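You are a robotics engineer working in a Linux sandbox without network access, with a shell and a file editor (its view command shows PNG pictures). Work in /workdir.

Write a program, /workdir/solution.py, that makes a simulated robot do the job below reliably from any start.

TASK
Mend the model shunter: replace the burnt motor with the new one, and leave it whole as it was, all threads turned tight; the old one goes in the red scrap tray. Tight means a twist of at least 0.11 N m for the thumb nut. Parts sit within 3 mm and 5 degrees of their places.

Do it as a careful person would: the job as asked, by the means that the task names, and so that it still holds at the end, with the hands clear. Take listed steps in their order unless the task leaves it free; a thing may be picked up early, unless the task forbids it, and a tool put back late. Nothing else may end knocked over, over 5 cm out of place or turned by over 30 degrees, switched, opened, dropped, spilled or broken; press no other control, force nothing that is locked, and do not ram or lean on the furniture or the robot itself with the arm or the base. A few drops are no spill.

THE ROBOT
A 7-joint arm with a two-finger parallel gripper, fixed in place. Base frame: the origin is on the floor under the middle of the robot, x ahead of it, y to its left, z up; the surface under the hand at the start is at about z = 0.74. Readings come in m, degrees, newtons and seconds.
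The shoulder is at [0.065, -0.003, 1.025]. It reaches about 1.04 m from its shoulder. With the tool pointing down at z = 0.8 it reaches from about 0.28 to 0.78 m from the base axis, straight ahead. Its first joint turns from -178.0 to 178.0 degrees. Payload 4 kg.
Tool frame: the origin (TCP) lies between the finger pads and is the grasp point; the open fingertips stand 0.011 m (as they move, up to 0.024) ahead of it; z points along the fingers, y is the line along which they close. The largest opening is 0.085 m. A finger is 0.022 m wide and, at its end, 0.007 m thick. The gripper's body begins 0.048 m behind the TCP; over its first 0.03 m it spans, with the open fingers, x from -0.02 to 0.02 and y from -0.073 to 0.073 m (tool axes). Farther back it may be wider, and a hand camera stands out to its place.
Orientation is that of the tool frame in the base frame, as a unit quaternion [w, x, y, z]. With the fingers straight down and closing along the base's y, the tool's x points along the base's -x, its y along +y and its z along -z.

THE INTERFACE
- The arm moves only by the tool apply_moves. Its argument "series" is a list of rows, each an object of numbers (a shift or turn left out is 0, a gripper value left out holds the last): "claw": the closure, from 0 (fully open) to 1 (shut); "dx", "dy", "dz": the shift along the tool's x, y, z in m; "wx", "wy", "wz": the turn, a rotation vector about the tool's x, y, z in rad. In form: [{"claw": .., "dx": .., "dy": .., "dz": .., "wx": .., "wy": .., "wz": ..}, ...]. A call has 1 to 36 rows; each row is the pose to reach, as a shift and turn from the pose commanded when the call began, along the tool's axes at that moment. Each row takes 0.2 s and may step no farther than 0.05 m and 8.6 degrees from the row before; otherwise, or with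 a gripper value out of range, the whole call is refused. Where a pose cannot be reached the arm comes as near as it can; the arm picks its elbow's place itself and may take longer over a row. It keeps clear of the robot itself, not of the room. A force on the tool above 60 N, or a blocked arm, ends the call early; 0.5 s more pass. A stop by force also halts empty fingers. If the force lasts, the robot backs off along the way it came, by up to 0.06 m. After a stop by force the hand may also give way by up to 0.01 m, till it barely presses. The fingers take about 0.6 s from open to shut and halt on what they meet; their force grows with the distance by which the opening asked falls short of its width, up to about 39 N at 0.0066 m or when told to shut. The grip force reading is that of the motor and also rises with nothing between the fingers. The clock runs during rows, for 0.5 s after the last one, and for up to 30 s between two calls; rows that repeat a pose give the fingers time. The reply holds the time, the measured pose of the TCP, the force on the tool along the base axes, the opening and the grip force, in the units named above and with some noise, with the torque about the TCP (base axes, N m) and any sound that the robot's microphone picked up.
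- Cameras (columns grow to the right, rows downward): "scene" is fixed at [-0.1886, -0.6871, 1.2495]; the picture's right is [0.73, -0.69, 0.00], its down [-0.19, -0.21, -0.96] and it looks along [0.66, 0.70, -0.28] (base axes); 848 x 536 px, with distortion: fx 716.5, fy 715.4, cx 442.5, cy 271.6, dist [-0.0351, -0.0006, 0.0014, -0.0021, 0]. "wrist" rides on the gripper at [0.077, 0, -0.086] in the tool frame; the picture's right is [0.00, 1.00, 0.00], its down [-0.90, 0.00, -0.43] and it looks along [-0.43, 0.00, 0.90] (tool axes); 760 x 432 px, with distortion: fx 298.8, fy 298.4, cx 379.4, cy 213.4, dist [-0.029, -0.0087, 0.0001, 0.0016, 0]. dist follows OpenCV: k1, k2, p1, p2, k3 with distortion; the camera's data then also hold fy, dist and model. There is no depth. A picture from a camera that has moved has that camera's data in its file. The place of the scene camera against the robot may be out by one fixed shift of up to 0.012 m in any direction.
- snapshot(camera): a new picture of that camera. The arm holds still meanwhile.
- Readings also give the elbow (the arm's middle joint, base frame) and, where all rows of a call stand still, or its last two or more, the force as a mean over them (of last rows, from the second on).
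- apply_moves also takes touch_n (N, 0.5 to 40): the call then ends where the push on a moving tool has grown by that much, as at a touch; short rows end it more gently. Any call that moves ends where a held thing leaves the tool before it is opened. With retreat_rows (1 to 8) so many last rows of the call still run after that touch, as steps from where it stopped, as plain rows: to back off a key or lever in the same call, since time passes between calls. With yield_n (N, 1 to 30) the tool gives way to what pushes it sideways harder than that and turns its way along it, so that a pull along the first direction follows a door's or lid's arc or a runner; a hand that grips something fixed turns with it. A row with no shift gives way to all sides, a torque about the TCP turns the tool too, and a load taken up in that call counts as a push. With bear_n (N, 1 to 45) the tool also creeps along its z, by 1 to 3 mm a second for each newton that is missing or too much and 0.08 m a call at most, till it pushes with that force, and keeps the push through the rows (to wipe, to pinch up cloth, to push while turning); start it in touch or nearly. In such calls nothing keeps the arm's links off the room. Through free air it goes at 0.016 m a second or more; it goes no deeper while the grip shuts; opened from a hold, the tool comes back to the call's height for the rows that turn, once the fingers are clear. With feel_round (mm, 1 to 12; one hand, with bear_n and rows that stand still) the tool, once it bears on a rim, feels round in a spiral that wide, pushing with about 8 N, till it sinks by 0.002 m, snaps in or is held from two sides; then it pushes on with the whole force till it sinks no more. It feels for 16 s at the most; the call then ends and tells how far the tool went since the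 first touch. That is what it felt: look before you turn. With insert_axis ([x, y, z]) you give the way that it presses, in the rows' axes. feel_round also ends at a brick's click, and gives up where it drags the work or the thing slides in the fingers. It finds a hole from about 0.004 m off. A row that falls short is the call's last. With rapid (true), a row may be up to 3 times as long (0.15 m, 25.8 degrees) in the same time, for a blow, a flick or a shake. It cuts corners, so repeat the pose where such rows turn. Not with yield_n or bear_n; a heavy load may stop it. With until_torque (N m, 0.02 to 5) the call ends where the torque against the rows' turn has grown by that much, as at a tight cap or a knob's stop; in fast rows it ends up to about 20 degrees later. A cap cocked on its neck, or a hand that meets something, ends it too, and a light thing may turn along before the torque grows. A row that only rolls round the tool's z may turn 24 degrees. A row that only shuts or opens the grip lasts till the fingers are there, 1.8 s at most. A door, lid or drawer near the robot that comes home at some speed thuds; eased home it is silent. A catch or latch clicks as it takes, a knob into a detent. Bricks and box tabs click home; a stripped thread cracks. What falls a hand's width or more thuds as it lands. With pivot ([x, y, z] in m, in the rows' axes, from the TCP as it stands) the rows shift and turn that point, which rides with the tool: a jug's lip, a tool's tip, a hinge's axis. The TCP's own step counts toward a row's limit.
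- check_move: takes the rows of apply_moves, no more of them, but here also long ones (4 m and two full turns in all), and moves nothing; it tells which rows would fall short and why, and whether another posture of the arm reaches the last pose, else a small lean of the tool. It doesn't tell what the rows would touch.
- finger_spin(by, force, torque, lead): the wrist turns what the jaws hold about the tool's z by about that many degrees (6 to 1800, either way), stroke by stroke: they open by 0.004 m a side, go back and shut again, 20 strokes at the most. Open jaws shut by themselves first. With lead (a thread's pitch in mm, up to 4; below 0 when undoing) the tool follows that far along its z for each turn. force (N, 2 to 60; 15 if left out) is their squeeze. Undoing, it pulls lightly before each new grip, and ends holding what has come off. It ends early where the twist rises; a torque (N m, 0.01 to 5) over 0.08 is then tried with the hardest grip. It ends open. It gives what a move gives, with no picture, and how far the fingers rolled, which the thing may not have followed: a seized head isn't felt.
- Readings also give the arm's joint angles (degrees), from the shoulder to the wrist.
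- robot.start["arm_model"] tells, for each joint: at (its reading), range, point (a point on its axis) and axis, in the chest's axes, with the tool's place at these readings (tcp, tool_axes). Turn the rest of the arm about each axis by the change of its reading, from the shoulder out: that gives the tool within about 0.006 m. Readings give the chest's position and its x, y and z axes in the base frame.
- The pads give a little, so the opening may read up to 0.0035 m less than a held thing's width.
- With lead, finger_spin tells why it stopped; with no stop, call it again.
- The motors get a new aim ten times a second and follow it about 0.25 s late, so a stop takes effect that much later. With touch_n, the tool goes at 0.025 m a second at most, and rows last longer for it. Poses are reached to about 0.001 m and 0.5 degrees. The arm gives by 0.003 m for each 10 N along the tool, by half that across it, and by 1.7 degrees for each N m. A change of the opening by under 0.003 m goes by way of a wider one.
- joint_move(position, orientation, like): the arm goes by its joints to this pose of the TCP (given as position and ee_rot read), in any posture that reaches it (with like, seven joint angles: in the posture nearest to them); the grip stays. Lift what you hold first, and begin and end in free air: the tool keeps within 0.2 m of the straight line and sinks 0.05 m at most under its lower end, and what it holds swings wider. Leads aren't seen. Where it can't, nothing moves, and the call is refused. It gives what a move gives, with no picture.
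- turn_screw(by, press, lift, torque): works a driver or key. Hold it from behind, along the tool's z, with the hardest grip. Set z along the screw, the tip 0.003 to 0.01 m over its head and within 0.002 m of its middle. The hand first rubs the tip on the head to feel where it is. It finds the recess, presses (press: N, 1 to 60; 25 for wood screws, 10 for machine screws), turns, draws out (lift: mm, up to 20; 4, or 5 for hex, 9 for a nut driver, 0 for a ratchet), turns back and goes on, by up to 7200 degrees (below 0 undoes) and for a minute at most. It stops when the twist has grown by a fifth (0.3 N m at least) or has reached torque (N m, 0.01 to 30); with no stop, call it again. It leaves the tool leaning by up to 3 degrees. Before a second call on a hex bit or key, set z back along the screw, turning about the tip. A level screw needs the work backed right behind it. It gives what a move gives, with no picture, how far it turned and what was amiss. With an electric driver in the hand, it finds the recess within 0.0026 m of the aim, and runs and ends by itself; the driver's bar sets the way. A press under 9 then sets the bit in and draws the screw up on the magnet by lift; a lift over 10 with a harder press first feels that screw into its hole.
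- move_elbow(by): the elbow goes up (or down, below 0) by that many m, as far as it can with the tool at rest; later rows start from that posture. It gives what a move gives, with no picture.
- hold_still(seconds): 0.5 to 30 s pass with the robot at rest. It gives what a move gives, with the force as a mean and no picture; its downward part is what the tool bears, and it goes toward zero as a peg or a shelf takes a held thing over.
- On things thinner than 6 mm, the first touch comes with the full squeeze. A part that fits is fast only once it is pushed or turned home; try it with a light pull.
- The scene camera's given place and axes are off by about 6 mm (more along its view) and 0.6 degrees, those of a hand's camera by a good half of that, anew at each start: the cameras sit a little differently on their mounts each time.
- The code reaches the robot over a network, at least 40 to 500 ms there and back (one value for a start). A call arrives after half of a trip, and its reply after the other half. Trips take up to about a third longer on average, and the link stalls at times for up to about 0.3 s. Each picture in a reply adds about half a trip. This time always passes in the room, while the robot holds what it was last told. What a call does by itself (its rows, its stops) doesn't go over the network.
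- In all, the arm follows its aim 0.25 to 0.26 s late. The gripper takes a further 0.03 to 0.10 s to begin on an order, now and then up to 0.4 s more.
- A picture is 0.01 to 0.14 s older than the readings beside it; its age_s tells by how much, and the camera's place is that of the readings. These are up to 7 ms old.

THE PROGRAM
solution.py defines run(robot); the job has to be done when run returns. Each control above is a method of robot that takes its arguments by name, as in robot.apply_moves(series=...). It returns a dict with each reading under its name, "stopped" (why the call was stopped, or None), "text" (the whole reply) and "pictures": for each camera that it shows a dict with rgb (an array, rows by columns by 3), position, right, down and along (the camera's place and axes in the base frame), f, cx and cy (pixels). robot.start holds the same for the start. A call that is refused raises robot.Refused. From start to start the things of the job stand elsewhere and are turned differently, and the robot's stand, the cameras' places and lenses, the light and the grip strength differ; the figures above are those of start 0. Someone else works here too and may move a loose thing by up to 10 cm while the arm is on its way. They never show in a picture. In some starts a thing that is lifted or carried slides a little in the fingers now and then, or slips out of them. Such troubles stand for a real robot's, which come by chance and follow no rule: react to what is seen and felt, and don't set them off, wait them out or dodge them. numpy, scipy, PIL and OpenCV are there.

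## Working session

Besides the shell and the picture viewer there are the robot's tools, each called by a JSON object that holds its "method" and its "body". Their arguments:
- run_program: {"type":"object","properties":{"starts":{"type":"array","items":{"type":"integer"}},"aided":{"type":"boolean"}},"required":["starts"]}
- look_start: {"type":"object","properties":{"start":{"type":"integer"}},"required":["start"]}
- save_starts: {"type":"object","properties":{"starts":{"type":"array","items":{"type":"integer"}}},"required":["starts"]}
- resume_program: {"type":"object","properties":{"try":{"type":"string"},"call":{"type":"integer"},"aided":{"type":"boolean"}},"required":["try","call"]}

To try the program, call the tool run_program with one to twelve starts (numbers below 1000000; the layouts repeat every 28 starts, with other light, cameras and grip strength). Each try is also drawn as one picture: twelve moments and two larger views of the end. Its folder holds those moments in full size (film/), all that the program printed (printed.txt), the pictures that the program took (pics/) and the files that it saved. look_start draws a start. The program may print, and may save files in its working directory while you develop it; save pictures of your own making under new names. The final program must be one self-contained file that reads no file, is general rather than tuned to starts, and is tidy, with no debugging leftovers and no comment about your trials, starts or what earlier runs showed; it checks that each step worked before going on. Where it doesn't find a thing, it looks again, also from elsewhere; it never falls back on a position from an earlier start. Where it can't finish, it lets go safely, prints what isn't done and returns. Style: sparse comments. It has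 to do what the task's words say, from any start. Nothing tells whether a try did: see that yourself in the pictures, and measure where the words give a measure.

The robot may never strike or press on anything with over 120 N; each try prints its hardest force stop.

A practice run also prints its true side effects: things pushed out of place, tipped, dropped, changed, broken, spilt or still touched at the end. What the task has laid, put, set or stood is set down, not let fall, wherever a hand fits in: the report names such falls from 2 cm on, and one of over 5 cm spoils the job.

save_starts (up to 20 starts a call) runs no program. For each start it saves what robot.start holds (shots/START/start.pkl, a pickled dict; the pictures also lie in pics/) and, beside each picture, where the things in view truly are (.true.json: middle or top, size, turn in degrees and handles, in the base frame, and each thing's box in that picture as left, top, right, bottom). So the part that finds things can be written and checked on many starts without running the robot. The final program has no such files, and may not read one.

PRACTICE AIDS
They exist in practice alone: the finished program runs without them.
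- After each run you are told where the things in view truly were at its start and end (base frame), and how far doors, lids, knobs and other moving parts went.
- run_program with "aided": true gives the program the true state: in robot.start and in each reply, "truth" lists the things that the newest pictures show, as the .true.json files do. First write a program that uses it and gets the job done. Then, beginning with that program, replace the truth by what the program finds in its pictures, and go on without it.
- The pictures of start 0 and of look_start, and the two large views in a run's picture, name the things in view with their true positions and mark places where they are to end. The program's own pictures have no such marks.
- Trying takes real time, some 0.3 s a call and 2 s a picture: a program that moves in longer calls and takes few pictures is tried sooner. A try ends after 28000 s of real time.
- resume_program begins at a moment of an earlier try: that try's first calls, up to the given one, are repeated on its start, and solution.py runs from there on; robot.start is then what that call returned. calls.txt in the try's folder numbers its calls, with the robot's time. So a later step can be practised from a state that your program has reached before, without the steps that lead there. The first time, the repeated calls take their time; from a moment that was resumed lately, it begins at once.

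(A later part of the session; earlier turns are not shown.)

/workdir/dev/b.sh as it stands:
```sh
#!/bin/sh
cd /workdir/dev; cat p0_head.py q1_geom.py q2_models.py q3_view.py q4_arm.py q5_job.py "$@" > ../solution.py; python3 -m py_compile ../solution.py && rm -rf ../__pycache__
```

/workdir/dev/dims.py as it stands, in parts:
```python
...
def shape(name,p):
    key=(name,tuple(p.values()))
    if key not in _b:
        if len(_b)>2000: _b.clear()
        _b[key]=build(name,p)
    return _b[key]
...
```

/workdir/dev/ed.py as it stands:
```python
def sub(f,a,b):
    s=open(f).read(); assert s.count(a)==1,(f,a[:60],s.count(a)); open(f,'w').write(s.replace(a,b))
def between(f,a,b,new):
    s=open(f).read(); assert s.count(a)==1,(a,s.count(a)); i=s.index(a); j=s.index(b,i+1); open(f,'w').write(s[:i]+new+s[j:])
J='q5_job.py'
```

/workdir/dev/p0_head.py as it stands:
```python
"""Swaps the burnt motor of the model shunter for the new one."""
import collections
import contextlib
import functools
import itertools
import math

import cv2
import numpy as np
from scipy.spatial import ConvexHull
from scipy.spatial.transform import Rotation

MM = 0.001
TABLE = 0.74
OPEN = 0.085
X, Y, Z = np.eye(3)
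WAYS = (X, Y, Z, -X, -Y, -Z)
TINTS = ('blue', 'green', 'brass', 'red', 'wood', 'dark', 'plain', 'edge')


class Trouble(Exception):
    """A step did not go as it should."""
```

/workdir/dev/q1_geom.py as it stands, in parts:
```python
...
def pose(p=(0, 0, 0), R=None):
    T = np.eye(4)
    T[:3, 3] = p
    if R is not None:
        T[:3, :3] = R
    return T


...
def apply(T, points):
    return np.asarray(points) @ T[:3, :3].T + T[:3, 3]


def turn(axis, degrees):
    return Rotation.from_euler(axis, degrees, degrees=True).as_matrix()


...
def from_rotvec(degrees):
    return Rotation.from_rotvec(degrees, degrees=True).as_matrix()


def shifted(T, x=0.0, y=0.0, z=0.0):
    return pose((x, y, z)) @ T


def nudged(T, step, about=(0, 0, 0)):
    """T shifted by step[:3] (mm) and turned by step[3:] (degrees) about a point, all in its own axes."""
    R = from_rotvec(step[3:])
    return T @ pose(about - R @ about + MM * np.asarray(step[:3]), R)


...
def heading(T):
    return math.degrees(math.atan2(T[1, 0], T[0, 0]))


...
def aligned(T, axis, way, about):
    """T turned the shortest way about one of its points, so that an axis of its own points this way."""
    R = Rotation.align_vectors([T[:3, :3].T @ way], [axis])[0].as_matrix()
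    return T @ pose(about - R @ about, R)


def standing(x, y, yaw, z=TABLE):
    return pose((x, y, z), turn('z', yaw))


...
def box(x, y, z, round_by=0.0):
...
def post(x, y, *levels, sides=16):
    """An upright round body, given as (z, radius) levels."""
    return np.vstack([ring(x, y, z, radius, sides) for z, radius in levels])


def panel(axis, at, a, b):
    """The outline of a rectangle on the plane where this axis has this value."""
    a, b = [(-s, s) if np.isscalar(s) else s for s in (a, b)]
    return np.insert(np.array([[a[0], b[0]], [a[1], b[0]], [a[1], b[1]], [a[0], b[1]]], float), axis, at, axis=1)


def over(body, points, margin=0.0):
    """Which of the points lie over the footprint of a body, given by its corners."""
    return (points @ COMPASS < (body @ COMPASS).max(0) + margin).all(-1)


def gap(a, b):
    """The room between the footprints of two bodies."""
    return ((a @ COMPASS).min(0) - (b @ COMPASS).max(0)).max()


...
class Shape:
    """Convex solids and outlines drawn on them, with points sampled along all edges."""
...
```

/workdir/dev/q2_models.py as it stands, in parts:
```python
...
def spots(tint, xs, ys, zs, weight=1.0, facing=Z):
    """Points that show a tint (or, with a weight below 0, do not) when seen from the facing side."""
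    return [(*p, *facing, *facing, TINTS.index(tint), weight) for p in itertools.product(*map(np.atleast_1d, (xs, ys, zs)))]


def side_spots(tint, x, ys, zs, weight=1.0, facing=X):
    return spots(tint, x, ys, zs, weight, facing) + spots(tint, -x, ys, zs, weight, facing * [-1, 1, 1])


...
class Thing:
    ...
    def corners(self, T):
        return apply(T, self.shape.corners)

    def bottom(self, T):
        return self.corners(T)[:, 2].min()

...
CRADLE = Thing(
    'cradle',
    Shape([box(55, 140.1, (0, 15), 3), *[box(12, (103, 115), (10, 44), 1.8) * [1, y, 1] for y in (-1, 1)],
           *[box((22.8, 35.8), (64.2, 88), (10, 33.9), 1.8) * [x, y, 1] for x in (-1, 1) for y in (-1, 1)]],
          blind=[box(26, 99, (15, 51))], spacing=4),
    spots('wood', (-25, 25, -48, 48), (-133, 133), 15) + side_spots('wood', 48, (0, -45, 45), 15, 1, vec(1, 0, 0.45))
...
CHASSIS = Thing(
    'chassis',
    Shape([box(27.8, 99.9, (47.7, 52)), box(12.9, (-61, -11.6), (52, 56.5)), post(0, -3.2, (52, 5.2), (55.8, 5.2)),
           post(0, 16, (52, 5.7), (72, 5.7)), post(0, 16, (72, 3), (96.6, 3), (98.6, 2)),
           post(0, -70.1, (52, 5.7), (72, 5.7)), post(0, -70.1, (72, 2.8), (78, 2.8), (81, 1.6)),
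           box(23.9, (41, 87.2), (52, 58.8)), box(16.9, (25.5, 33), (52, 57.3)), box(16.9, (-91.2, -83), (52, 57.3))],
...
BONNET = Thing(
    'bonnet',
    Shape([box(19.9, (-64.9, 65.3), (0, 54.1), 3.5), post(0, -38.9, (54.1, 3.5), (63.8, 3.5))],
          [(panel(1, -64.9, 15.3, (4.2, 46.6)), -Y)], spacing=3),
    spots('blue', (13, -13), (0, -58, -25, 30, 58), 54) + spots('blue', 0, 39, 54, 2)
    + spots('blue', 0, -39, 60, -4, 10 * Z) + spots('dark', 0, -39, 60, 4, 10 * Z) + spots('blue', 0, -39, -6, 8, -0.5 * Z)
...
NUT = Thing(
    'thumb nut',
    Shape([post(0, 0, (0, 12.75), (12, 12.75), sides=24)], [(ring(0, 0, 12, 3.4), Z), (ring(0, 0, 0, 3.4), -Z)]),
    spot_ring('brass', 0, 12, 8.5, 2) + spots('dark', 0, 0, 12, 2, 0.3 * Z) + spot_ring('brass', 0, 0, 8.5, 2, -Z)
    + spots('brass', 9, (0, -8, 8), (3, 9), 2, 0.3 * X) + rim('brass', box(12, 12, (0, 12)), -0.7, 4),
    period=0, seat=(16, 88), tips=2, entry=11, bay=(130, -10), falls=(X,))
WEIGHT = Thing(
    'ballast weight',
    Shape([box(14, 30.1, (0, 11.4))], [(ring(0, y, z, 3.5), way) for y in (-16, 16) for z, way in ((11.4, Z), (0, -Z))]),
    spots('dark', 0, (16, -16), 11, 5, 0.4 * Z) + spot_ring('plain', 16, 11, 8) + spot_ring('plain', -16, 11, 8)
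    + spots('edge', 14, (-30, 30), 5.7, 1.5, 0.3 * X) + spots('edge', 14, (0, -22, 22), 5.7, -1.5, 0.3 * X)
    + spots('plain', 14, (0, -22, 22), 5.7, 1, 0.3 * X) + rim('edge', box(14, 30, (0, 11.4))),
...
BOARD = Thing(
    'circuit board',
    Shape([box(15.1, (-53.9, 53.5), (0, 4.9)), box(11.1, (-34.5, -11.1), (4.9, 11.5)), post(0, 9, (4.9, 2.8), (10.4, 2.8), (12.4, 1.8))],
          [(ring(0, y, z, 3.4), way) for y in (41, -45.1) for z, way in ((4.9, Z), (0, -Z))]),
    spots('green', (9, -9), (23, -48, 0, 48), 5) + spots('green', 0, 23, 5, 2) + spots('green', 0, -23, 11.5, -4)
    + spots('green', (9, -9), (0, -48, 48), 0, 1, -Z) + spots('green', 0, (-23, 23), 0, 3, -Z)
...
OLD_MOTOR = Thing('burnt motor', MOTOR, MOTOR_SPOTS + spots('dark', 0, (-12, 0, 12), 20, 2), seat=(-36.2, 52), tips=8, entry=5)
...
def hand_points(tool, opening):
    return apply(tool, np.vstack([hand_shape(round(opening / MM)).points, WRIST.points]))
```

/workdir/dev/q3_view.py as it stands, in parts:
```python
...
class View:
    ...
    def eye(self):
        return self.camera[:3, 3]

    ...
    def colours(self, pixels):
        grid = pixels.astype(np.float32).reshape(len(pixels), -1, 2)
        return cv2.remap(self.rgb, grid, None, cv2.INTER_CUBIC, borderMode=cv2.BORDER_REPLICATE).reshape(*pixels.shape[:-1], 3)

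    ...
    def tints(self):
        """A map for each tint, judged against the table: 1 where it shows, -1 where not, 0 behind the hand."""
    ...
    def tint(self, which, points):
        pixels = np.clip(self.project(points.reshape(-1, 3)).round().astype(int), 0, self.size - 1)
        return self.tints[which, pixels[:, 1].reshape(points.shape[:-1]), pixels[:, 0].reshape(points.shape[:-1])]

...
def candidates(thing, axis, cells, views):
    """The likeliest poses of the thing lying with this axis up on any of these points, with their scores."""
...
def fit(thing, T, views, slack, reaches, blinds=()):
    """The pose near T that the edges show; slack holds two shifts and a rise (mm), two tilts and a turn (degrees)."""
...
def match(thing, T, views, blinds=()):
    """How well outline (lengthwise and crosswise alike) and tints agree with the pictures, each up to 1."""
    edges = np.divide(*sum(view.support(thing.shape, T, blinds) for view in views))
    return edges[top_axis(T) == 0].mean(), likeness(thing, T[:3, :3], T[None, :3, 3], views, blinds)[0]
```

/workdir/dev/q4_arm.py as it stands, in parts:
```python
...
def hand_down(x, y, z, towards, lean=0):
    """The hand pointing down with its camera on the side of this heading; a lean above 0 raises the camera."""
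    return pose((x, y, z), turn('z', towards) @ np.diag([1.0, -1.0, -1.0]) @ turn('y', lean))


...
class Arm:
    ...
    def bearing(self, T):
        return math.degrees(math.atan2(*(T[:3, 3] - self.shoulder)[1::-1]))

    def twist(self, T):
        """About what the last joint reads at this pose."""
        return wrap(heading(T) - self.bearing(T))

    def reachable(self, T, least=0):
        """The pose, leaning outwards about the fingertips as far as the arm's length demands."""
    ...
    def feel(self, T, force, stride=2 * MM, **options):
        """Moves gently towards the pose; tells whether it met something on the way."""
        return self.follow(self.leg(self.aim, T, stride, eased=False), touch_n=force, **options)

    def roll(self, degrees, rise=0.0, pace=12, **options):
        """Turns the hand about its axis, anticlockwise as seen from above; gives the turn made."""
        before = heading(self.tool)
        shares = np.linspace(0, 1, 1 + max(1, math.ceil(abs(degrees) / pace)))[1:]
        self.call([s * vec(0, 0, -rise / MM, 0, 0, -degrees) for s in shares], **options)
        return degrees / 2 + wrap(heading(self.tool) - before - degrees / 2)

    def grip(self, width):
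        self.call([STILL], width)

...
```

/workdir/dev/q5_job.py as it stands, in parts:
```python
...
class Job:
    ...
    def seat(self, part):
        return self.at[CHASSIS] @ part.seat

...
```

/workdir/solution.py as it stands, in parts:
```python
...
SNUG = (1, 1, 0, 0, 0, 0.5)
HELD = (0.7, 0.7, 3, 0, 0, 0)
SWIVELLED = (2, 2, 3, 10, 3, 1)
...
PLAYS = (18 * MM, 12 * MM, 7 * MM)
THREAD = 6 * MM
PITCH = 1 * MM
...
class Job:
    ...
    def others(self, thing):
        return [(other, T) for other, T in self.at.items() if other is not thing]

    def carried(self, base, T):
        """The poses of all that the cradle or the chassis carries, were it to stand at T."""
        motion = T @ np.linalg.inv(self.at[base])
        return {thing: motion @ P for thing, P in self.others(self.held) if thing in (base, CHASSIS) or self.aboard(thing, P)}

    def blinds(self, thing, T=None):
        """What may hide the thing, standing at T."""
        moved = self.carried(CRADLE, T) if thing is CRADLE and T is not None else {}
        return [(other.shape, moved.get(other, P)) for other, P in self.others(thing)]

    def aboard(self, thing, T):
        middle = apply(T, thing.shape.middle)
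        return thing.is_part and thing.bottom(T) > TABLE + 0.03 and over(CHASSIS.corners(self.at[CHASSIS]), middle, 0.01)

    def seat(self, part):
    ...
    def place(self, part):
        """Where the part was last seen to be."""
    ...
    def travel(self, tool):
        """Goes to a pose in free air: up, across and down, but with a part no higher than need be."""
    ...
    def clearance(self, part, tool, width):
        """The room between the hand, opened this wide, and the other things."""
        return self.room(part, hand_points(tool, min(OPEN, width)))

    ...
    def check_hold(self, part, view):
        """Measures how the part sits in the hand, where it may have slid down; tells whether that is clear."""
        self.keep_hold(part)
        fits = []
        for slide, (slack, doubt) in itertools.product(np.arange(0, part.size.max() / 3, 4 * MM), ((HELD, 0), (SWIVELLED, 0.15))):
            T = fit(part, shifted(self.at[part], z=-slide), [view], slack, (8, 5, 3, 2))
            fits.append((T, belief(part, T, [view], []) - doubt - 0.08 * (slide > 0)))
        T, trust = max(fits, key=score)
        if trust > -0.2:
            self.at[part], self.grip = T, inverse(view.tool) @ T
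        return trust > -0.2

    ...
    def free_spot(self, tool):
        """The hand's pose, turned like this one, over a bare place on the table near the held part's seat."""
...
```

```bash
cd /workdir/dev && mkdir -p bak5 && cp p0_head.py q*.py bak5/ && python3 - <<'EOF'
import re
drop = '''The step by which nudged() takes A to B.
The pose's own axis that points most nearly up.
The outline of a rectangle on the plane where this axis has this value.
The room between the footprints of two bodies.
About how far the nearest of the points is from this shape, standing at T.
Which of the points this shape, standing at T, hides from the eye.
The edge samples that stand out as seen from the eye.
The pose next to T with this axis straight up and the lowest corner at this level.
How far the fingertips stand ahead of the TCP at this opening.
A picture of the hand's camera.
The distance (m) and the angle (degrees) between two poses.
Which of the points lie over the footprint of a body, given by its corners.
Goes to the pose by the joints, ending with the elbow up.
All ways to take a part that lies with this axis up.
Two pictures, from either side of the pose.
What may hide the thing, standing at T.
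How far the points are from all other things.
Looks for the thing from high up, starting where it was last.
Brings the tray's place up to date; tells whether it still stood about where it was.
Where the part was last seen to be.
Goes to a pose in free air: up, across and down, but with a part no higher than need be.
Brings the elbow up and the wrist round, high over the table.
The room between the hand, opened this wide, and the other things.
The hand's pose for this grasp of a part at T, kept off the table.
The best grasp of the part as it lies, or after misses one of the next best.
The hand over the tray, leaning outwards with the camera on the far side.
The share of the part's outline that other things hide from the camera.
A pose to look at the thing from: turned as for taking it, unless other things hide it from there.
Lowers the open fingers round the part, and sees that it is still there.
Lifts the held part off its guides, or leaves it there if it sticks.
Draws the open fingers up and away.
The pose at the height where the held part meets this floor, or the fingers the table.
Lowers the held part under this pose till it touches a surface at about this height.
The hand's pose, turned like this one, over a bare place on the table near the held part's seat.
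Takes the nut anew, with the wrist at this twist and the nut this high over its seat.
Turns the nut slowly in a firm grip; tells whether it has come to bear the full twist.
Ends with an empty hand, clear of everything.
Looks at the part from close by, and for it elsewhere if it has gone.
The poses of all that the cradle or the chassis carries, were it to stand at T.
Of the poses that look the same as T, the one most like the model pose.
The likeliest poses of the thing lying with this axis up on any of these points, with their scores.
Visible edge samples: their numbers, pixels, normals and lengths in the picture.
The offset along each normal to the likeliest edge, and its strength from 0 to 1.
An upright round body, given as (z, radius) levels.
Moves gently towards the pose; tells whether it met something on the way.
Lowers the held part on to its guides; draws it out again unless it gets home.
The pose near T that the pictures show, and the belief in it; it lies flat unless it is seen not to.
How far the pose lies over the lowest safe one: over all things if the hand is empty, else over those near.'''.split('\n')
n=0
for f in ['p0_head.py','q1_geom.py','q2_models.py','q3_view.py','q4_arm.py','q5_job.py']:
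    out=[]
    for l in open(f):
        if l.strip().startswith('"""') and l.strip().strip('"') in drop: n+=1; continue
        out.append(l)
    open(f,'w').writelines(out)
print(n,len(drop))
EOF
awk 'length>120{print FILENAME":"FNR": "$0}' p0_head.py q*.py
```

```text
48 48
q1_geom.py:141:                     edges.append((points[tris[i, j - 1]], points[tris[i, j - 2]], normal[i], normal[beside[i, j]], bend < 0.55))
q1_geom.py:148:             samples += [[*(a + (b - a) * (i + 0.5) / count) * MM, *(b - a) / count * MM, *n1, *n2, sharp] for i in range(count)]
q2_models.py:8:     return [(*p, *facing, *facing, TINTS.index(tint), weight) for p in itertools.product(*map(np.atleast_1d, (xs, ys, zs)))]
q2_models.py:22:     return [(*middle + (a + b) * (half + outside) + share * np.cross(a, b) * half, *10 * a, *-10 * b, TINTS.index(tint), weight)
q2_models.py:79:           [(panel(1, 26.8, 24.5, (2.1, 35)), Y)] + [(panel(1, 26.8, (s * 4.1, s * 22.2), (41.5, 59.5)), Y) for s in (-1, 1)]
q2_models.py:93:     + spots('blue', 0, -39, 60, -4, 10 * Z) + spots('dark', 0, -39, 60, 4, 10 * Z) + spots('blue', 0, -39, -6, 8, -0.5 * Z)
q2_models.py:94:     + side_spots('blue', 20, (0, -58, -25, 30, 58), (10, 46), 0.7, 0.4 * X) + spots('blue', (18, -18), (0, -58, 58), 2, 1, -Z)
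q2_models.py:106:     Shape([box(14, 30.1, (0, 11.4))], [(ring(0, y, z, 3.5), way) for y in (-16, 16) for z, way in ((11.4, Z), (0, -Z))]),
q2_models.py:113:     Shape([box(15.1, (-53.9, 53.5), (0, 4.9)), box(11.1, (-34.5, -11.1), (4.9, 11.5)), post(0, 9, (4.9, 2.8), (10.4, 2.8), (12.4, 1.8))],
q2_models.py:122: MOTOR_SPOTS = (spots('brass', 0, (33, 29, 37), 12, 3) + spots('brass', (-8, 8), 33, 10, -1) + spots('brass', 0, (8, 47), 12, -1)
q2_models.py:124: OLD_MOTOR = Thing('burnt motor', MOTOR, MOTOR_SPOTS + spots('dark', 0, (-12, 0, 12), 20, 2), seat=(-36.2, 52), tips=8, entry=5)
q2_models.py:125: NEW_MOTOR = Thing('new motor', MOTOR, MOTOR_SPOTS + spots('plain', 0, (-20, -8, 8), 20, 2), seat=(-36.2, 52), tips=8, entry=5)
q2_models.py:128:     Shape([*CRADLE.shape.solids, CHASSIS.shape.solids[0], *[s + p.seat[:3, 3] / MM for p in (CAB, BONNET) for s in p.shape.solids]],
q3_view.py:40:         return cv2.remap(self.rgb, grid, None, cv2.INTER_CUBIC, borderMode=cv2.BORDER_REPLICATE).reshape(*pixels.shape[:-1], 3)
q3_view.py:131:         shown = np.max([view.tint(thing.tints[keys], origins[:, None] + thing.spots[keys] @ R.T) for view in views], axis=0)
q3_view.py:161:             slopes = [((view.project(apply(m[i][3], m[i][2].points[ids]), m[i][1]) - pixels) * normals).sum(1) / 1e-3 for m in moved]
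q4_arm.py:95:         return [pose(A[:3, 3] + s * (B - A)[:3, 3], turn('z', s * spin) @ A[:3, :3] @ from_rotvec(s * rest)) for s in shares]
q5_job.py:12: SURVEY = [(0.55, y, 1.02, 90) for y in (0.0, 0.22, -0.22, 0.44, -0.44)] + [(0.45, y, 1.08, 100 * y) for y in (0.0, 0.3, -0.3)]
q5_job.py:112:         return {thing: motion @ P for thing, P in self.others(self.held) if thing in (base, CHASSIS) or self.aboard(thing, P)}
q5_job.py:120:         return thing.is_part and thing.bottom(T) > TABLE + 0.03 and over(CHASSIS.corners(self.at[CHASSIS]), middle, 0.01)
q5_job.py:152:                 guesses = sorted((guess for axis in axes for guess in candidates(thing, axis, region, views)), key=score, reverse=True)
q5_job.py:195:             self.at.update(self.carried(CHASSIS, fit(CHASSIS, self.at[CHASSIS], views, SNUG, (4, 3, 2), self.blinds(CHASSIS))))
q5_job.py:210:             guesses = [nudged(last, (0, along, 0, 0, 0, by), part.shape.middle) for along, by in ((0, 0), (-3, 0), (3, 0), (0, 180))]
q5_job.py:242:             self.travel(self.arm.reachable(hand_down(*middle, self.arm.bearing(shunter) + twist, lean) @ pose((-0.02, 0, -0.145))))
q5_job.py:259:         if min(match(thing, self.at[thing], [view], self.blinds(thing))[0] for view in views for thing in (CRADLE, BONNET)) < 0.3:
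q5_job.py:327:             behind = (camera - self.at[CRADLE][:3, 3]) @ turn('z', 90 * round(self.arm.bearing(self.at[CRADLE]) / 90))[:, 0]
q5_job.py:328:             return (grasp.cost + 5 * (abs(self.arm.twist(tool)) > 150 or camera[2] < TABLE + 0.025) + 3 * (behind > 0.14)
q5_job.py:339:         return self.arm.reachable(hand_down(*tray[:2, 3], TABLE + 0.036, self.arm.bearing(tray)) @ pose((-short, 0, 0)), 15)
q5_job.py:357:         tools = [self.raised(hand_down(x, y, z + 0.08 + wide, h) @ pose((max(thing.size[2] / 2, wide), 0, 0))) for h in headings]
q5_job.py:368:         plays = [play for play in PLAYS if self.place(part) == 'seat' or self.clearance(part, tool, grasp.width + play) > 0]
q5_job.py:378:             seen = T if part is OLD_MOTOR and self.place(part) == 'seat' else fit(part, T, views, FLAT, (8, 5, 3, 2), blinds)
q5_job.py:437:         for slide, (slack, doubt) in itertools.product(np.arange(0, part.size.max() / 3, 4 * MM), ((HELD, 0), (SWIVELLED, 0.15))):
q5_job.py:457:         rooms = self.held.bottom(tool @ self.grip) - floor, hand_points(tool, self.grasp.width)[:, 2].min() + 2 * MM - TABLE
q5_job.py:488:             margins = [(thing.corners(P), 0.08 if leaning else 0.06 if max(part.size[2], thing.size[2]) > 0.05 else 0.045)
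q5_job.py:517:         stacked = (part is BOARD and self.grasp.up[2] == 1 and self.place(WEIGHT) == 'table' and abs(self.arm.twist(tool)) < 150
q5_job.py:518:                    and 0.36 < np.linalg.norm(tool[:2, 3]) < 0.7 and self.clearance(part, tool, self.grasp.width + PLAYS[0]) > 0)
q5_job.py:520:             tool, floor = self.free_spot(aligned(self.arm.tool, self.grip[:3, :3] @ self.grasp.up, Z, np.zeros(3))), TABLE
q5_job.py:588:         self.at[NUT] = standing(*self.at[NUT][:2, 3], heading(self.arm.aim) - 90, self.seat(NUT)[2, 3] + np.clip(height, 0, THREAD))
q5_job.py:598:             height += PITCH / 360 * self.arm.roll(180, PITCH / 2 + 2 * MM * late, until_torque=0.15 if late and stroke else 0.4)
q5_job.py:599:             if late and not self.arm.feel(shifted(self.arm.tool, z=8 * MM), 3) and self.arm.tool[2, 3] > start[2, 3] + 6 * MM:
```

```bash
cd /workdir/dev && cat > e8.py <<'EOF'
from ed import *
G,M,V,A='q1_geom.py','q2_models.py','q3_view.py','q4_arm.py'
sub(G,"""                    edges.append((points[tris[i, j - 1]], points[tris[i, j - 2]], normal[i], normal[beside[i, j]], bend < 0.55))
""","""                    ends = points[tris[i, j - 1]], points[tris[i, j - 2]]
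                    edges.append((*ends, normal[i], normal[beside[i, j]], bend < 0.55))
""")
sub(G,"""*n1, *n2, sharp] for i in range(count)]""","""*n1, *n2, sharp]
                        for i in range(count)]""")
sub(M,"""    return [(*p, *facing, *facing, TINTS.index(tint), weight) for p in itertools.product(*map(np.atleast_1d, (xs, ys, zs)))]
""","""    points = itertools.product(*map(np.atleast_1d, (xs, ys, zs)))
    return [(*p, *facing, *facing, TINTS.index(tint), weight) for p in points]
""")
sub(M,"""    return [(*middle + (a + b) * (half + outside) + share * np.cross(a, b) * half, *10 * a, *-10 * b, TINTS.index(tint), weight)
""","""    return [(*middle + (a + b) * (half + outside) + share * np.cross(a, b) * half, *10 * a, *-10 * b,
             TINTS.index(tint), weight)
""")
sub(M,"""          [(panel(1, 26.8, 24.5, (2.1, 35)), Y)] + [(panel(1, 26.8, (s * 4.1""","""          [(panel(1, 26.8, 24.5, (2.1, 35)), Y)]
          + [(panel(1, 26.8, (s * 4.1""")
sub(M,"""    + spots('blue', 0, -39, 60, -4, 10 * Z) + spots('dark', 0, -39, 60, 4, 10 * Z) + spots('blue', 0, -39, -6, 8, -0.5 * Z)
    + side_spots('blue', 20, (0, -58, -25, 30, 58), (10, 46), 0.7, 0.4 * X) + spots('blue', (18, -18), (0, -58, 58), 2, 1, -Z)
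""","""    + spots('blue', 0, -39, 60, -4, 10 * Z) + spots('dark', 0, -39, 60, 4, 10 * Z)
    + spots('blue', 0, -39, -6, 8, -0.5 * Z) + side_spots('blue', 20, (0, -58, -25, 30, 58), (10, 46), 0.7, 0.4 * X)
    + spots('blue', (18, -18), (0, -58, 58), 2, 1, -Z)
""")
sub(M,"""    Shape([box(14, 30.1, (0, 11.4))], [(ring""","""    Shape([box(14, 30.1, (0, 11.4))],
          [(ring""")
sub(M,"""(4.9, 11.5)), post(0, 9,""","""(4.9, 11.5)),
           post(0, 9,""")
sub(M,"""MOTOR_SPOTS = (spots('brass', 0, (33, 29, 37), 12, 3) + spots('brass', (-8, 8), 33, 10, -1) + spots('brass', 0, (8, 47), 12, -1)
""","""MOTOR_SPOTS = (spots('brass', 0, (33, 29, 37), 12, 3) + spots('brass', (-8, 8), 33, 10, -1)
               + spots('brass', 0, (8, 47), 12, -1)
""")
sub(M,"""(-12, 0, 12), 20, 2), seat=""","""(-12, 0, 12), 20, 2),
                  seat=""")
sub(M,"""(-20, -8, 8), 20, 2), seat=""","""(-20, -8, 8), 20, 2),
                  seat=""")
sub(M,"""CHASSIS.shape.solids[0], *[s""","""CHASSIS.shape.solids[0],
           *[s""")
sub(V,"""        return cv2.remap(self.rgb, grid, None, cv2.INTER_CUBIC, borderMode=cv2.BORDER_REPLICATE).reshape(*pixels.shape[:-1], 3)
""","""        colours = cv2.remap(self.rgb, grid, None, cv2.INTER_CUBIC, borderMode=cv2.BORDER_REPLICATE)
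        return colours.reshape(*pixels.shape[:-1], 3)
""")
sub(V,"""        shown = np.max([view.tint(thing.tints[keys], origins[:, None] + thing.spots[keys] @ R.T) for view in views], axis=0)
""","""        points = origins[:, None] + thing.spots[keys] @ R.T
        shown = np.max([view.tint(thing.tints[keys], points) for view in views], axis=0)
""")
sub(V,""".sum(1) / 1e-3 for m in moved]""",""".sum(1) / 1e-3
                      for m in moved]""")
sub(A,"""from_rotvec(s * rest)) for s in shares]""","""from_rotvec(s * rest))
                for s in shares]""")
sub(J,"""SURVEY = [(0.55, y, 1.02, 90) for y in (0.0, 0.22, -0.22, 0.44, -0.44)] + [(0.45, y, 1.08, 100 * y) for y in (0.0, 0.3, -0.3)]
""","""SURVEY = ([(0.55, y, 1.02, 90) for y in (0.0, 0.22, -0.22, 0.44, -0.44)]
          + [(0.45, y, 1.08, 100 * y) for y in (0.0, 0.3, -0.3)])
""")
sub(J,"""in self.others(self.held) if thing in (base""","""in self.others(self.held)
                if thing in (base""")
sub(J,"""        middle = apply(T, thing.shape.middle)
        return thing.is_part and thing.bottom(T) > TABLE + 0.03 and over(CHASSIS.corners(self.at[CHASSIS]), middle, 0.01)
""","""        return (thing.is_part and thing.bottom(T) > TABLE + 0.03
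                and over(CHASSIS.corners(self.at[CHASSIS]), apply(T, thing.shape.middle), 0.01))
""")
sub(J,"""                guesses = sorted((guess for axis in axes for guess in candidates(thing, axis, region, views)), key=score, reverse=True)
""","""                guesses = [guess for axis in axes for guess in candidates(thing, axis, region, views)]
                guesses.sort(key=score, reverse=True)
""")
sub(J,"""            self.at.update(self.carried(CHASSIS, fit(CHASSIS, self.at[CHASSIS], views, SNUG, (4, 3, 2), self.blinds(CHASSIS))))
""","""            chassis = fit(CHASSIS, self.at[CHASSIS], views, SNUG, (4, 3, 2), self.blinds(CHASSIS))
            self.at.update(self.carried(CHASSIS, chassis))
""")
sub(J,"""part.shape.middle) for along, by in""","""part.shape.middle)
                       for along, by in""")
sub(J,"""            self.travel(self.arm.reachable(hand_down(*middle, self.arm.bearing(shunter) + twist, lean) @ pose((-0.02, 0, -0.145))))
""","""            tool = hand_down(*middle, self.arm.bearing(shunter) + twist, lean) @ pose((-0.02, 0, -0.145))
            self.travel(self.arm.reachable(tool))
""")
sub(J,"""        if min(match(thing, self.at[thing], [view], self.blinds(thing))[0] for view in views for thing in (CRADLE, BONNET)) < 0.3:
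""","""        if any(match(thing, self.at[thing], [view], self.blinds(thing))[0] < 0.3
               for view in views for thing in (CRADLE, BONNET)):
""")
sub(J,"""            behind = (camera - self.at[CRADLE][:3, 3]) @ turn('z', 90 * round(self.arm.bearing(self.at[CRADLE]) / 90))[:, 0]
            return (grasp.cost + 5 * (abs(self.arm.twist(tool)) > 150 or camera[2] < TABLE + 0.025) + 3 * (behind > 0.14)
                    + 4 * (grasp.cost""","""            outwards = turn('z', 90 * round(self.arm.bearing(self.at[CRADLE]) / 90))[:, 0]
            return (grasp.cost + 5 * (abs(self.arm.twist(tool)) > 150 or camera[2] < TABLE + 0.025)
                    + 3 * ((camera - self.at[CRADLE][:3, 3]) @ outwards > 0.14)
                    + 4 * (grasp.cost""")
sub(J,"""        return self.arm.reachable(hand_down(*tray[:2, 3], TABLE + 0.036, self.arm.bearing(tray)) @ pose((-short, 0, 0)), 15)
""","""        tool = hand_down(*tray[:2, 3], TABLE + 0.036, self.arm.bearing(tray)) @ pose((-short, 0, 0))
        return self.arm.reachable(tool, 15)
""")
sub(J,"""wide), 0, 0))) for h in headings]""","""wide), 0, 0)))
                 for h in headings]""")
sub(J,"""        plays = [play for play in PLAYS if self.place(part) == 'seat' or self.clearance(part, tool, grasp.width + play) > 0]
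""","""        seated = self.place(part) == 'seat'
        plays = [play for play in PLAYS if seated or self.clearance(part, tool, grasp.width + play) > 0]
""")
sub(J,"""seen = T if part is OLD_MOTOR and self.place(part) == 'seat' else""","""seen = T if part is OLD_MOTOR and seated else""")
sub(J,"""        fits = []
        for slide, (slack, doubt) in itertools.product(np.arange(0, part.size.max() / 3, 4 * MM), ((HELD, 0), (SWIVELLED, 0.15))):
""","""        fits, slides = [], np.arange(0, part.size.max() / 3, 4 * MM)
        for slide, (slack, doubt) in itertools.product(slides, ((HELD, 0), (SWIVELLED, 0.15))):
""")
sub(J,"""        rooms = self.held.bottom(tool @ self.grip) - floor, hand_points(tool, self.grasp.width)[:, 2].min() + 2 * MM - TABLE
        return shifted(tool, z=-min(rooms))
""","""        under_fingers = hand_points(tool, self.grasp.width)[:, 2].min() + 2 * MM - TABLE
        return shifted(tool, z=-min(self.held.bottom(tool @ self.grip) - floor, under_fingers))
""")
sub(J,"""            margins = [(thing.corners(P), 0.08 if leaning else 0.06 if max(part.size[2], thing.size[2]) > 0.05 else 0.045)
                       for thing, P in self.others(part) if not self.aboard(thing, P)]
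            if any(gap(corners, body) < margin for body, margin in margins):
                return False
""","""            for thing, P in self.others(part):
                margin = 0.08 if leaning else 0.06 if max(part.size[2], thing.size[2]) > 0.05 else 0.045
                if not self.aboard(thing, P) and gap(corners, thing.corners(P)) < margin:
                    return False
""")
sub(J,"""        stacked = (part is BOARD and self.grasp.up[2] == 1 and self.place(WEIGHT) == 'table' and abs(self.arm.twist(tool)) < 150
                   and 0.36 < np.linalg.norm(tool[:2, 3]) < 0.7 and self.clearance(part, tool, self.grasp.width + PLAYS[0]) > 0)
""","""        stacked = (part is BOARD and self.grasp.up[2] == 1 and self.place(WEIGHT) == 'table'
                   and abs(self.arm.twist(tool)) < 150 and 0.36 < np.linalg.norm(tool[:2, 3]) < 0.7
                   and self.clearance(part, tool, self.grasp.width + PLAYS[0]) > 0)
""")
sub(J,"""            tool, floor = self.free_spot(aligned(self.arm.tool, self.grip[:3, :3] @ self.grasp.up, Z, np.zeros(3))), TABLE
""","""            righted = aligned(self.arm.tool, self.grip[:3, :3] @ self.grasp.up, Z, np.zeros(3))
            tool, floor = self.free_spot(righted), TABLE
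""")
sub(J,"""        self.at[NUT] = standing(*self.at[NUT][:2, 3], heading(self.arm.aim) - 90, self.seat(NUT)[2, 3] + np.clip(height, 0, THREAD))
""","""        level = self.seat(NUT)[2, 3] + np.clip(height, 0, THREAD)
        self.at[NUT] = standing(*self.at[NUT][:2, 3], heading(self.arm.aim) - 90, level)
""")
sub(J,"""            height += PITCH / 360 * self.arm.roll(180, PITCH / 2 + 2 * MM * late, until_torque=0.15 if late and stroke else 0.4)
            if late and not self.arm.feel(shifted(self.arm.tool, z=8 * MM), 3) and self.arm.tool[2, 3] > start[2, 3] + 6 * MM:
                return start
""","""            limit = 0.15 if late and stroke else 0.4
            height += PITCH / 360 * self.arm.roll(180, PITCH / 2 + 2 * MM * late, until_torque=limit)
            free = late and not self.arm.feel(shifted(self.arm.tool, z=8 * MM), 3)
            if free and self.arm.tool[2, 3] > start[2, 3] + 6 * MM:
                return start
""")
EOF
python3 e8.py && awk 'length>120{print FILENAME":"FNR": "$0}' p0_head.py q*.py; ./b.sh; python3 - <<'EOF'
import ast,re,collections
s=open('/workdir/solution.py').read(); t=ast.parse(s)
names=collections.Counter(re.findall(r'[A-Za-z_]\w*',s))
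defs=set()
for n in ast.walk(t):
    if isinstance(n,(ast.FunctionDef,ast.ClassDef)): defs.add(n.name)
    if isinstance(n,ast.Name) and isinstance(n.ctx,ast.Store): defs.add(n.id)
    if isinstance(n,ast.Attribute) and isinstance(n.ctx,ast.Store): defs.add(n.attr)
    if isinstance(n,ast.alias): defs.add(n.asname or n.name)
    if isinstance(n,ast.arg): defs.add(n.arg)
print('once:',[d for d in defs if names[d]<2])
# per-function unused locals / undefined globals
import symtable,builtins
st=symtable.symtable(s,'s','exec'); G={x.get_name() for x in st.get_symbols() if x.is_assigned() or x.is_imported() or x.is_namespace()}
def walk(x):
    for y in x.get_symbols():
        if y.is_global() and y.get_name() not in G and not hasattr(builtins,y.get_name()): print('undefined',x.get_name(),y.get_name())
    for c in x.get_children(): walk(c)
walk(st)
for f in ast.walk(t):
    if isinstance(f,ast.FunctionDef):
        st_={n.id for n in ast.walk(f) if isinstance(n,ast.Name) and isinstance(n.ctx,ast.Store)}|{a.arg for a in f.args.args}
        ld={n.id for n in ast.walk(f) if isinstance(n,ast.Name) and isinstance(n.ctx,ast.Load)}
        u=st_-ld-{'_','self'}
        if u: print('unused',f.name,u)
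print(len(s.splitlines()), s.count('"""')//2)
EOF
```

```text
once: ['run']
1410 33
```

```bash
cd /workdir/dev && ./b.sh dbg.py && df -h /workdir | tail -1
```

```text
/dev/vda        252G   10G   72G  13% /
```

{"method": "run_program", "body": {"starts": [100,101,102,103,104,105], "aided": false}}

```text
start 100: the program ran to its end; ended at 1091 s after 611 calls; force stops 0; side effects: none; picture: runs/026_start100/film.png
truly, at the start (base frame, m): new motor middle [0.669, -0.157, 0.75], turned 33.0 degrees; long bonnet middle [0.705, 0.001, 0.824], turned -90.0 degrees; shunter cab middle [0.705, 0.091, 0.829], turned -90.0 degrees; red scrap tray top [0.738, 0.352, 0.744], turned -107.0 degrees; shunter chassis middle [0.705, 0.03, 0.798], turned -90.0 degrees; service cradle middle [0.705, 0.03, 0.762], turned -90.0 degrees
truly, at the end (base frame, m): long bonnet middle [0.705, 0.001, 0.824], turned -90.0 degrees; shunter cab middle [0.705, 0.091, 0.829], turned -89.0 degrees; burnt motor middle [0.731, 0.349, 0.754], turned -152.0 degrees; red scrap tray top [0.738, 0.352, 0.744], turned -107.0 degrees; shunter chassis middle [0.705, 0.03, 0.798], turned -90.0 degrees; service cradle middle [0.705, 0.03, 0.762], turned -90.0 degrees
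The shunter is mended and the burnt motor lies in the scrap tray.
942 TIGHTEN True -0.5 [-0.02, -0.03, -0.08]
time 1090.5 real 897 looks 100

start 101: the program ran to its end; ended at 1355 s after 697 calls; force stops 0; side effects: none; picture: runs/026_start101/film.png
truly, at the start (base frame, m): new motor middle [0.71, -0.115, 0.75], turned 40.0 degrees; long bonnet middle [0.705, 0.051, 0.824], turned -90.0 degrees; shunter cab middle [0.705, 0.141, 0.829], turned -90.0 degrees; red scrap tray top [0.72, 0.367, 0.744], turned -95.0 degrees
truly, at the end (base frame, m): long bonnet middle [0.705, 0.051, 0.824], turned -90.0 degrees; shunter cab middle [0.705, 0.141, 0.829], turned -90.0 degrees; burnt motor middle [0.716, 0.36, 0.754], turned -152.0 degrees; red scrap tray top [0.72, 0.367, 0.744], turned -95.0 degrees; shunter chassis middle [0.705, 0.08, 0.798], turned -90.0 degrees; service cradle middle [0.705, 0.08, 0.762], turned -90.0 degrees
The shunter is mended and the burnt motor lies in the scrap tray.
854 TROUBLE in reach_for the ballast weight has moved
1186 TIGHTEN True -0.06 [0.02, -0.03, -0.08]
time 1354.8 real 1036 looks 111

start 102: the program ran to its end; ended at 1089 s after 610 calls; force stops 0; side effects: none; picture: runs/026_start102/film.png
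truly, at the start (base frame, m): new motor middle [0.635, -0.24, 0.75], turned 138.0 degrees; long bonnet middle [0.705, 0.051, 0.824], turned -90.0 degrees; shunter cab middle [0.705, 0.141, 0.829], turned -90.0 degrees; red scrap tray top [0.703, 0.381, 0.744], turned -119.0 degrees; shunter chassis middle [0.705, 0.08, 0.798], turned -90.0 degrees; service cradle middle [0.705, 0.08, 0.762], turned -90.0 degrees
truly, at the end (base frame, m): long bonnet middle [0.705, 0.052, 0.824], turned -90.0 degrees; shunter cab middle [0.705, 0.141, 0.829], turned -90.0 degrees; burnt motor middle [0.697, 0.378, 0.754], turned -149.0 degrees; red scrap tray top [0.703, 0.381, 0.744], turned -119.0 degrees; shunter chassis middle [0.705, 0.08, 0.798], turned -90.0 degrees; service cradle middle [0.705, 0.08, 0.762], turned -90.0 degrees; spares board middle [0.749, -0.235, 0.743], turned -111.0 degrees
The shunter is mended and the burnt motor lies in the scrap tray.
937 TIGHTEN True -0.16 [-0.02, -0.01, -0.13]
time 1089.1 real 869 looks 100

start 103: the program ran to its end; ended at 1059 s after 649 calls; force stops 0; side effects: none; picture: runs/026_start103/film.png
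truly, at the start (base frame, m): new motor middle [0.705, -0.312, 0.753], turned 123.0 degrees; long bonnet middle [0.705, 0.001, 0.824], turned -90.0 degrees; shunter cab middle [0.705, 0.091, 0.829], turned -90.0 degrees; red scrap tray top [0.755, 0.346, 0.744], turned -98.0 degrees; shunter chassis middle [0.705, 0.03, 0.798], turned -90.0 degrees
truly, at the end (base frame, m): long bonnet middle [0.706, 0.002, 0.824], turned -90.0 degrees; shunter cab middle [0.706, 0.091, 0.829], turned -91.0 degrees; burnt motor middle [0.75, 0.344, 0.754], turned -153.0 degrees; red scrap tray top [0.755, 0.346, 0.744], turned -98.0 degrees; shunter chassis middle [0.706, 0.031, 0.798], turned -90.0 degrees; service cradle middle [0.705, 0.03, 0.762], turned -90.0 degrees
The shunter is mended and the burnt motor lies in the scrap tray.
920 TIGHTEN True -0.06 [-0.02, 0.04, -0.1]
time 1059.0 real 903 looks 106

start 104: the program ran to its end; ended at 1038 s after 616 calls; force stops 0; side effects: none; picture: runs/026_start104/film.png
truly, at the start (base frame, m): new motor middle [0.746, -0.008, 0.75], turned 66.0 degrees; long bonnet middle [0.655, 0.101, 0.824], turned -90.0 degrees; shunter cab middle [0.655, 0.191, 0.829], turned -90.0 degrees; red scrap tray top [0.696, 0.409, 0.744], turned -92.0 degrees; shunter chassis middle [0.655, 0.13, 0.798], turned -90.0 degrees; service cradle middle [0.655, 0.13, 0.762], turned -90.0 degrees; scrap tray middle [0.696, 0.409, 0.752], turned -92.0 degrees
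truly, at the end (base frame, m): long bonnet middle [0.655, 0.101, 0.824], turned -90.0 degrees; shunter cab middle [0.656, 0.191, 0.829], turned -90.0 degrees; burnt motor middle [0.688, 0.404, 0.754], turned -147.0 degrees; red scrap tray top [0.696, 0.409, 0.744], turned -92.0 degrees; shunter chassis middle [0.655, 0.13, 0.798], turned -90.0 degrees; service cradle middle [0.655, 0.13, 0.762], turned -90.0 degrees; spares board middle [0.678, -0.173, 0.743], turned -72.0 degrees
The shunter is mended and the burnt motor lies in the scrap tray.
893 TIGHTEN True -0.5 [0.01, 0.03, -0.03]
time 1037.8 real 858 looks 100

start 105: the program ran to its end; ended at 1211 s after 659 calls; force stops 0; side effects: none; picture: runs/026_start105/film.png
truly, at the start (base frame, m): new motor middle [0.759, -0.135, 0.757], turned 56.0 degrees; long bonnet middle [0.705, 0.051, 0.824], turned -90.0 degrees; shunter cab middle [0.705, 0.141, 0.829], turned -90.0 degrees; red scrap tray top [0.747, 0.393, 0.744], turned -83.0 degrees
truly, at the end (base frame, m): long bonnet middle [0.705, 0.051, 0.824], turned -90.0 degrees; shunter cab middle [0.706, 0.14, 0.829], turned -90.0 degrees; burnt motor middle [0.739, 0.387, 0.754], turned -151.0 degrees; red scrap tray top [0.747, 0.393, 0.744], turned -83.0 degrees; shunter chassis middle [0.706, 0.08, 0.798], turned -90.0 degrees; service cradle middle [0.705, 0.08, 0.762], turned -90.0 degrees; spares board middle [0.751, -0.185, 0.743], turned -94.0 degrees
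The shunter is mended and the burnt motor lies in the scrap tray.
808 TROUBLE in reach_for the thumb nut has moved
1053 TIGHTEN True -0.5 [-0.01, -0.01, -0.06]
time 1211.0 real 944 looks 109
```

```bash
cd /workdir/dev && for s in 100 101 102 103 104 105; do echo == $s; grep -E "roll<tighten|TIGHTEN" /workdir/runs/026_start$s/log.txt | cut -c1-230; grep -E "SEEN seat" /workdir/runs/026_start$s/log.txt | tail -7 | sed -e 's/|.*| off/ off/' | cut -c1-150; grep -c "crack" /workdir/runs/026_start$s/log.txt; done
```

```text
== 100
 938.2 #522 roll<tighten<screw_down [705.2, 45.8, 853.9] h81.2 t0.2 F [0.2, -1.3, 0.8] T [-0.01, 0.0, -0.05] w25.5 g22.5 j3=-55 j7=55 stopped in row 7: the torque grew by the amount asked; the commanded p
 941.5 #525 roll<tighten<screw_down [705.2, 45.7, 853.9] h80.4 t0.2 F [-0.4, 0.3, 0.1] T [-0.02, -0.03, -0.08] w25.7 g22.7 j3=-55 j7=54 stopped in row 3: the torque grew by the amount asked; the commanded p
 941.5 #525 ** TIGHTEN True -0.5 [-0.02, -0.03, -0.08]
 641.5 #368 SEEN seat new motor [705.8, -6.8, 792.0] h0.5 t0.0  off seat [ 0.2 -0.   0. ]
 700.3 #402 SEEN seat circuit board [705.4, 4.7, 812.0] h0.8 t0.0  off seat [-0.59  0.33  0.  ]
 756.6 #436 SEEN seat ballast weight [705.8, 30.0, 817.0] h0.6 t0.0  off seat [0.26 0.22 0.  ]
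 957.7 #537 SEEN seat thumb nut [705.2, 46.1, 828.0] h0.3 t0.0  off seat [-0.25 -0.12  0.  ]
1015.4 #571 SEEN seat bonnet [705.0, 0.9, 792.0] h0.8 t0.0  off seat [-0.18  0.    0.  ]
1077.1 #605 SEEN seat cab [705.3, 94.8, 792.0] h0.8 t0.0  off seat [-0.08 -0.96  0.  ]
1085.9 #611 SEEN seat bonnet [705.2, 1.1, 792.0] h1.2 t0.0  off seat [-0.25  0.25  0.  ]
0
== 101
1180.2 #603 roll<tighten<screw_down [704.9, 95.5, 855.1] h88.5 t0.2 F [0.2, 0.3, 1.3] T [-0.03, -0.02, -0.06] w25.0 g29.4 j3=-58 j7=58 stopped in row 7: the torque grew by the amount asked; the commanded p
1186.1 #608 roll<tighten<screw_down [704.8, 97.1, 853.7] h87.2 t0.2 F [0.0, 0.6, -0.2] T [0.02, -0.03, -0.08] w25.2 g29.0 j3=-58 j7=56 stopped in row 3: the torque grew by the amount asked; the commanded p
1186.1 #608 ** TIGHTEN True -0.06 [0.02, -0.03, -0.08]
 764.9 #400 SEEN seat new motor [705.5, 43.4, 792.0] h0.4 t0.0  off seat [ 0.13 -0.46  0.  ]
 830.2 #434 SEEN seat circuit board [705.3, 55.1, 812.0] h0.2 t0.0  off seat [0.18 0.24 0.  ]
 986.2 #512 SEEN seat ballast weight [703.6, 79.1, 817.0] h0.1 t0.0  off seat [-0.88 -0.9   0.  ]
1204.7 #620 SEEN seat thumb nut [704.6, 96.0, 828.0] h0.2 t0.0  off seat [-0.16 -0.01  0.  ]
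1268.1 #654 SEEN seat bonnet [705.2, 51.4, 792.0] h0.3 t0.0  off seat [0.4  0.39 0.  ]
1339.5 #691 SEEN seat cab [704.9, 145.0, 792.0] h0.0 t0.0  off seat [0.61 0.04 0.  ]
1349.5 #697 SEEN seat bonnet [704.9, 50.3, 792.0] h0.1 t0.0  off seat [0.17 0.76 0.  ]
0
== 102
 933.7 #521 roll<tighten<screw_down [705.4, 95.5, 853.9] h88.2 t0.4 F [-0.1, 0.6, 0.8] T [0.02, 0.0, -0.1] w25.0 g20.7 j3=-58 j7=58 stopped in row 6: the torque grew by the amount asked; the commanded p
 937.4 #524 roll<tighten<screw_down [705.2, 95.3, 854.1] h87.9 t0.3 F [-0.1, -0.6, 0.4] T [-0.02, -0.01, -0.13] w25.3 g20.8 j3=-58 j7=57 stopped in row 2: the torque grew by the amount asked; the commanded p
 937.4 #524 ** TIGHTEN True -0.16 [-0.02, -0.01, -0.13]
 637.9 #364 SEEN seat new motor [706.1, 44.1, 792.0] h0.5 t0.0  off seat [0.57 0.13 0.  ]
 696.6 #397 SEEN seat circuit board [705.6, 55.4, 812.0] h0.4 t0.0  off seat [0.33 0.53 0.  ]
 753.1 #430 SEEN seat ballast weight [705.3, 80.0, 817.0] h0.4 t0.0  off seat [0.   0.08 0.  ]
 954.2 #536 SEEN seat thumb nut [705.0, 96.2, 828.0] h0.5 t0.0  off seat [ 0.02 -0.04  0.  ]
1011.0 #569 SEEN seat bonnet [705.0, 51.7, 792.0] h0.6 t0.0  off seat [0.07 0.7  0.  ]
1075.0 #604 SEEN seat cab [705.5, 144.9, 792.0] h0.3 t0.0  off seat [ 0.6  -0.67  0.  ]
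1083.7 #610 SEEN seat bonnet [705.3, 51.5, 792.0] h0.6 t0.0  off seat [-0.06  0.24  0.  ]
0
== 103
 920.0 #562 roll<tighten<screw_down [705.6, 46.2, 854.0] h93.2 t0.3 F [-0.6, -0.3, -1.0] T [-0.02, 0.04, -0.1] w25.0 g42.2 j3=-59 j7=66 stopped in row 5: the torque grew by the amount asked; the commanded p
 920.0 #562 ** TIGHTEN True -0.06 [-0.02, 0.04, -0.1]
 637.4 #395 SEEN seat new motor [705.7, -5.2, 792.0] h-0.2 t0.0  off seat [0.03 0.3  0.  ]
 696.2 #433 SEEN seat circuit board [705.8, 5.8, 812.0] h-0.3 t0.0  off seat [0.09 0.22 0.  ]
 746.7 #466 SEEN seat ballast weight [705.5, 30.8, 817.0] h-0.5 t0.0  off seat [-0.19  0.26  0.  ]
 935.1 #574 SEEN seat thumb nut [705.6, 46.5, 828.0] h-0.2 t0.0  off seat [ 0.02 -0.19  0.  ]
 988.4 #609 SEEN seat bonnet [705.7, 2.2, 792.0] h-0.1 t0.0  off seat [-0.1   0.29  0.  ]
1046.0 #643 SEEN seat cab [705.7, 95.4, 792.0] h-0.4 t0.0  off seat [ 0.28 -0.43  0.  ]
1054.1 #649 SEEN seat bonnet [705.4, 2.1, 792.0] h-0.1 t0.0  off seat [-0.21  0.17  0.  ]
0
== 104
 892.9 #525 roll<tighten<screw_down [655.4, 145.8, 854.3] h86.9 t0.2 F [-0.2, 0.8, -1.1] T [0.01, 0.03, -0.03] w25.7 g25.1 j3=-69 j7=41 stopped in row 4: the torque grew by the amount asked; the commanded p
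 892.9 #525 ** TIGHTEN True -0.5 [0.01, 0.03, -0.03]
 606.0 #366 SEEN seat new motor [655.7, 93.4, 792.0] h0.0 t0.0  off seat [ 0.31 -0.43  0.  ]
 665.4 #402 SEEN seat circuit board [656.0, 103.8, 812.0] h-0.2 t0.0  off seat [ 0.39 -1.14  0.  ]
 719.9 #436 SEEN seat ballast weight [655.5, 129.7, 817.0] h-0.0 t0.0  off seat [ 0.26 -0.3   0.  ]
 908.8 #537 SEEN seat thumb nut [655.4, 145.8, 828.0] h-0.4 t0.0  off seat [ 0.04 -0.24  0.  ]
 964.2 #573 SEEN seat bonnet [655.0, 100.7, 792.0] h-0.6 t0.0  off seat [-0.08 -0.67  0.  ]
1024.9 #610 SEEN seat cab [655.3, 195.0, 792.0] h-0.6 t0.0  off seat [-0.1  -0.06  0.  ]
1032.8 #616 SEEN seat bonnet [655.2, 100.8, 792.0] h-0.4 t0.0  off seat [-0.13 -0.36  0.  ]
0
== 105
1048.1 #566 roll<tighten<screw_down [705.7, 95.7, 853.8] h81.9 t0.2 F [-0.7, 1.2, 0.3] T [-0.04, 0.01, -0.01] w25.1 g21.7 j3=-54 j7=52 stopped in row 6: the torque grew by the amount asked; the commanded p
1052.9 #570 roll<tighten<screw_down [705.6, 95.5, 853.7] h111.0 t0.3 F [0.3, 0.5, 1.2] T [-0.01, -0.01, -0.06] w25.0 g22.3 j3=-59 j7=80 stopped in row 3: the torque grew by the amount asked; the commanded p
1052.9 #570 ** TIGHTEN True -0.5 [-0.01, -0.01, -0.06]
 668.5 #373 SEEN seat new motor [706.3, 42.6, 792.0] h-0.2 t0.0  off seat [ 0.61 -0.33  0.  ]
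 728.5 #406 SEEN seat circuit board [705.4, 53.6, 812.0] h-0.4 t0.0  off seat [-0.34 -0.5   0.  ]
 787.2 #440 SEEN seat ballast weight [705.9, 79.7, 817.0] h-0.4 t0.0  off seat [0.29 0.46 0.  ]
1070.2 #582 SEEN seat thumb nut [705.5, 94.9, 828.0] h-0.1 t0.0  off seat [ 0.15 -0.19  0.  ]
1129.2 #616 SEEN seat bonnet [705.1, 50.5, 792.0] h-0.0 t0.0  off seat [-0.27  0.06  0.  ]
1196.2 #653 SEEN seat cab [705.2, 144.1, 792.0] h-0.3 t0.0  off seat [-0.69 -0.59  0.  ]
1205.7 #659 SEEN seat bonnet [705.3, 50.9, 792.0] h-0.0 t0.0  off seat [-0.37  0.31  0.  ]
0
```

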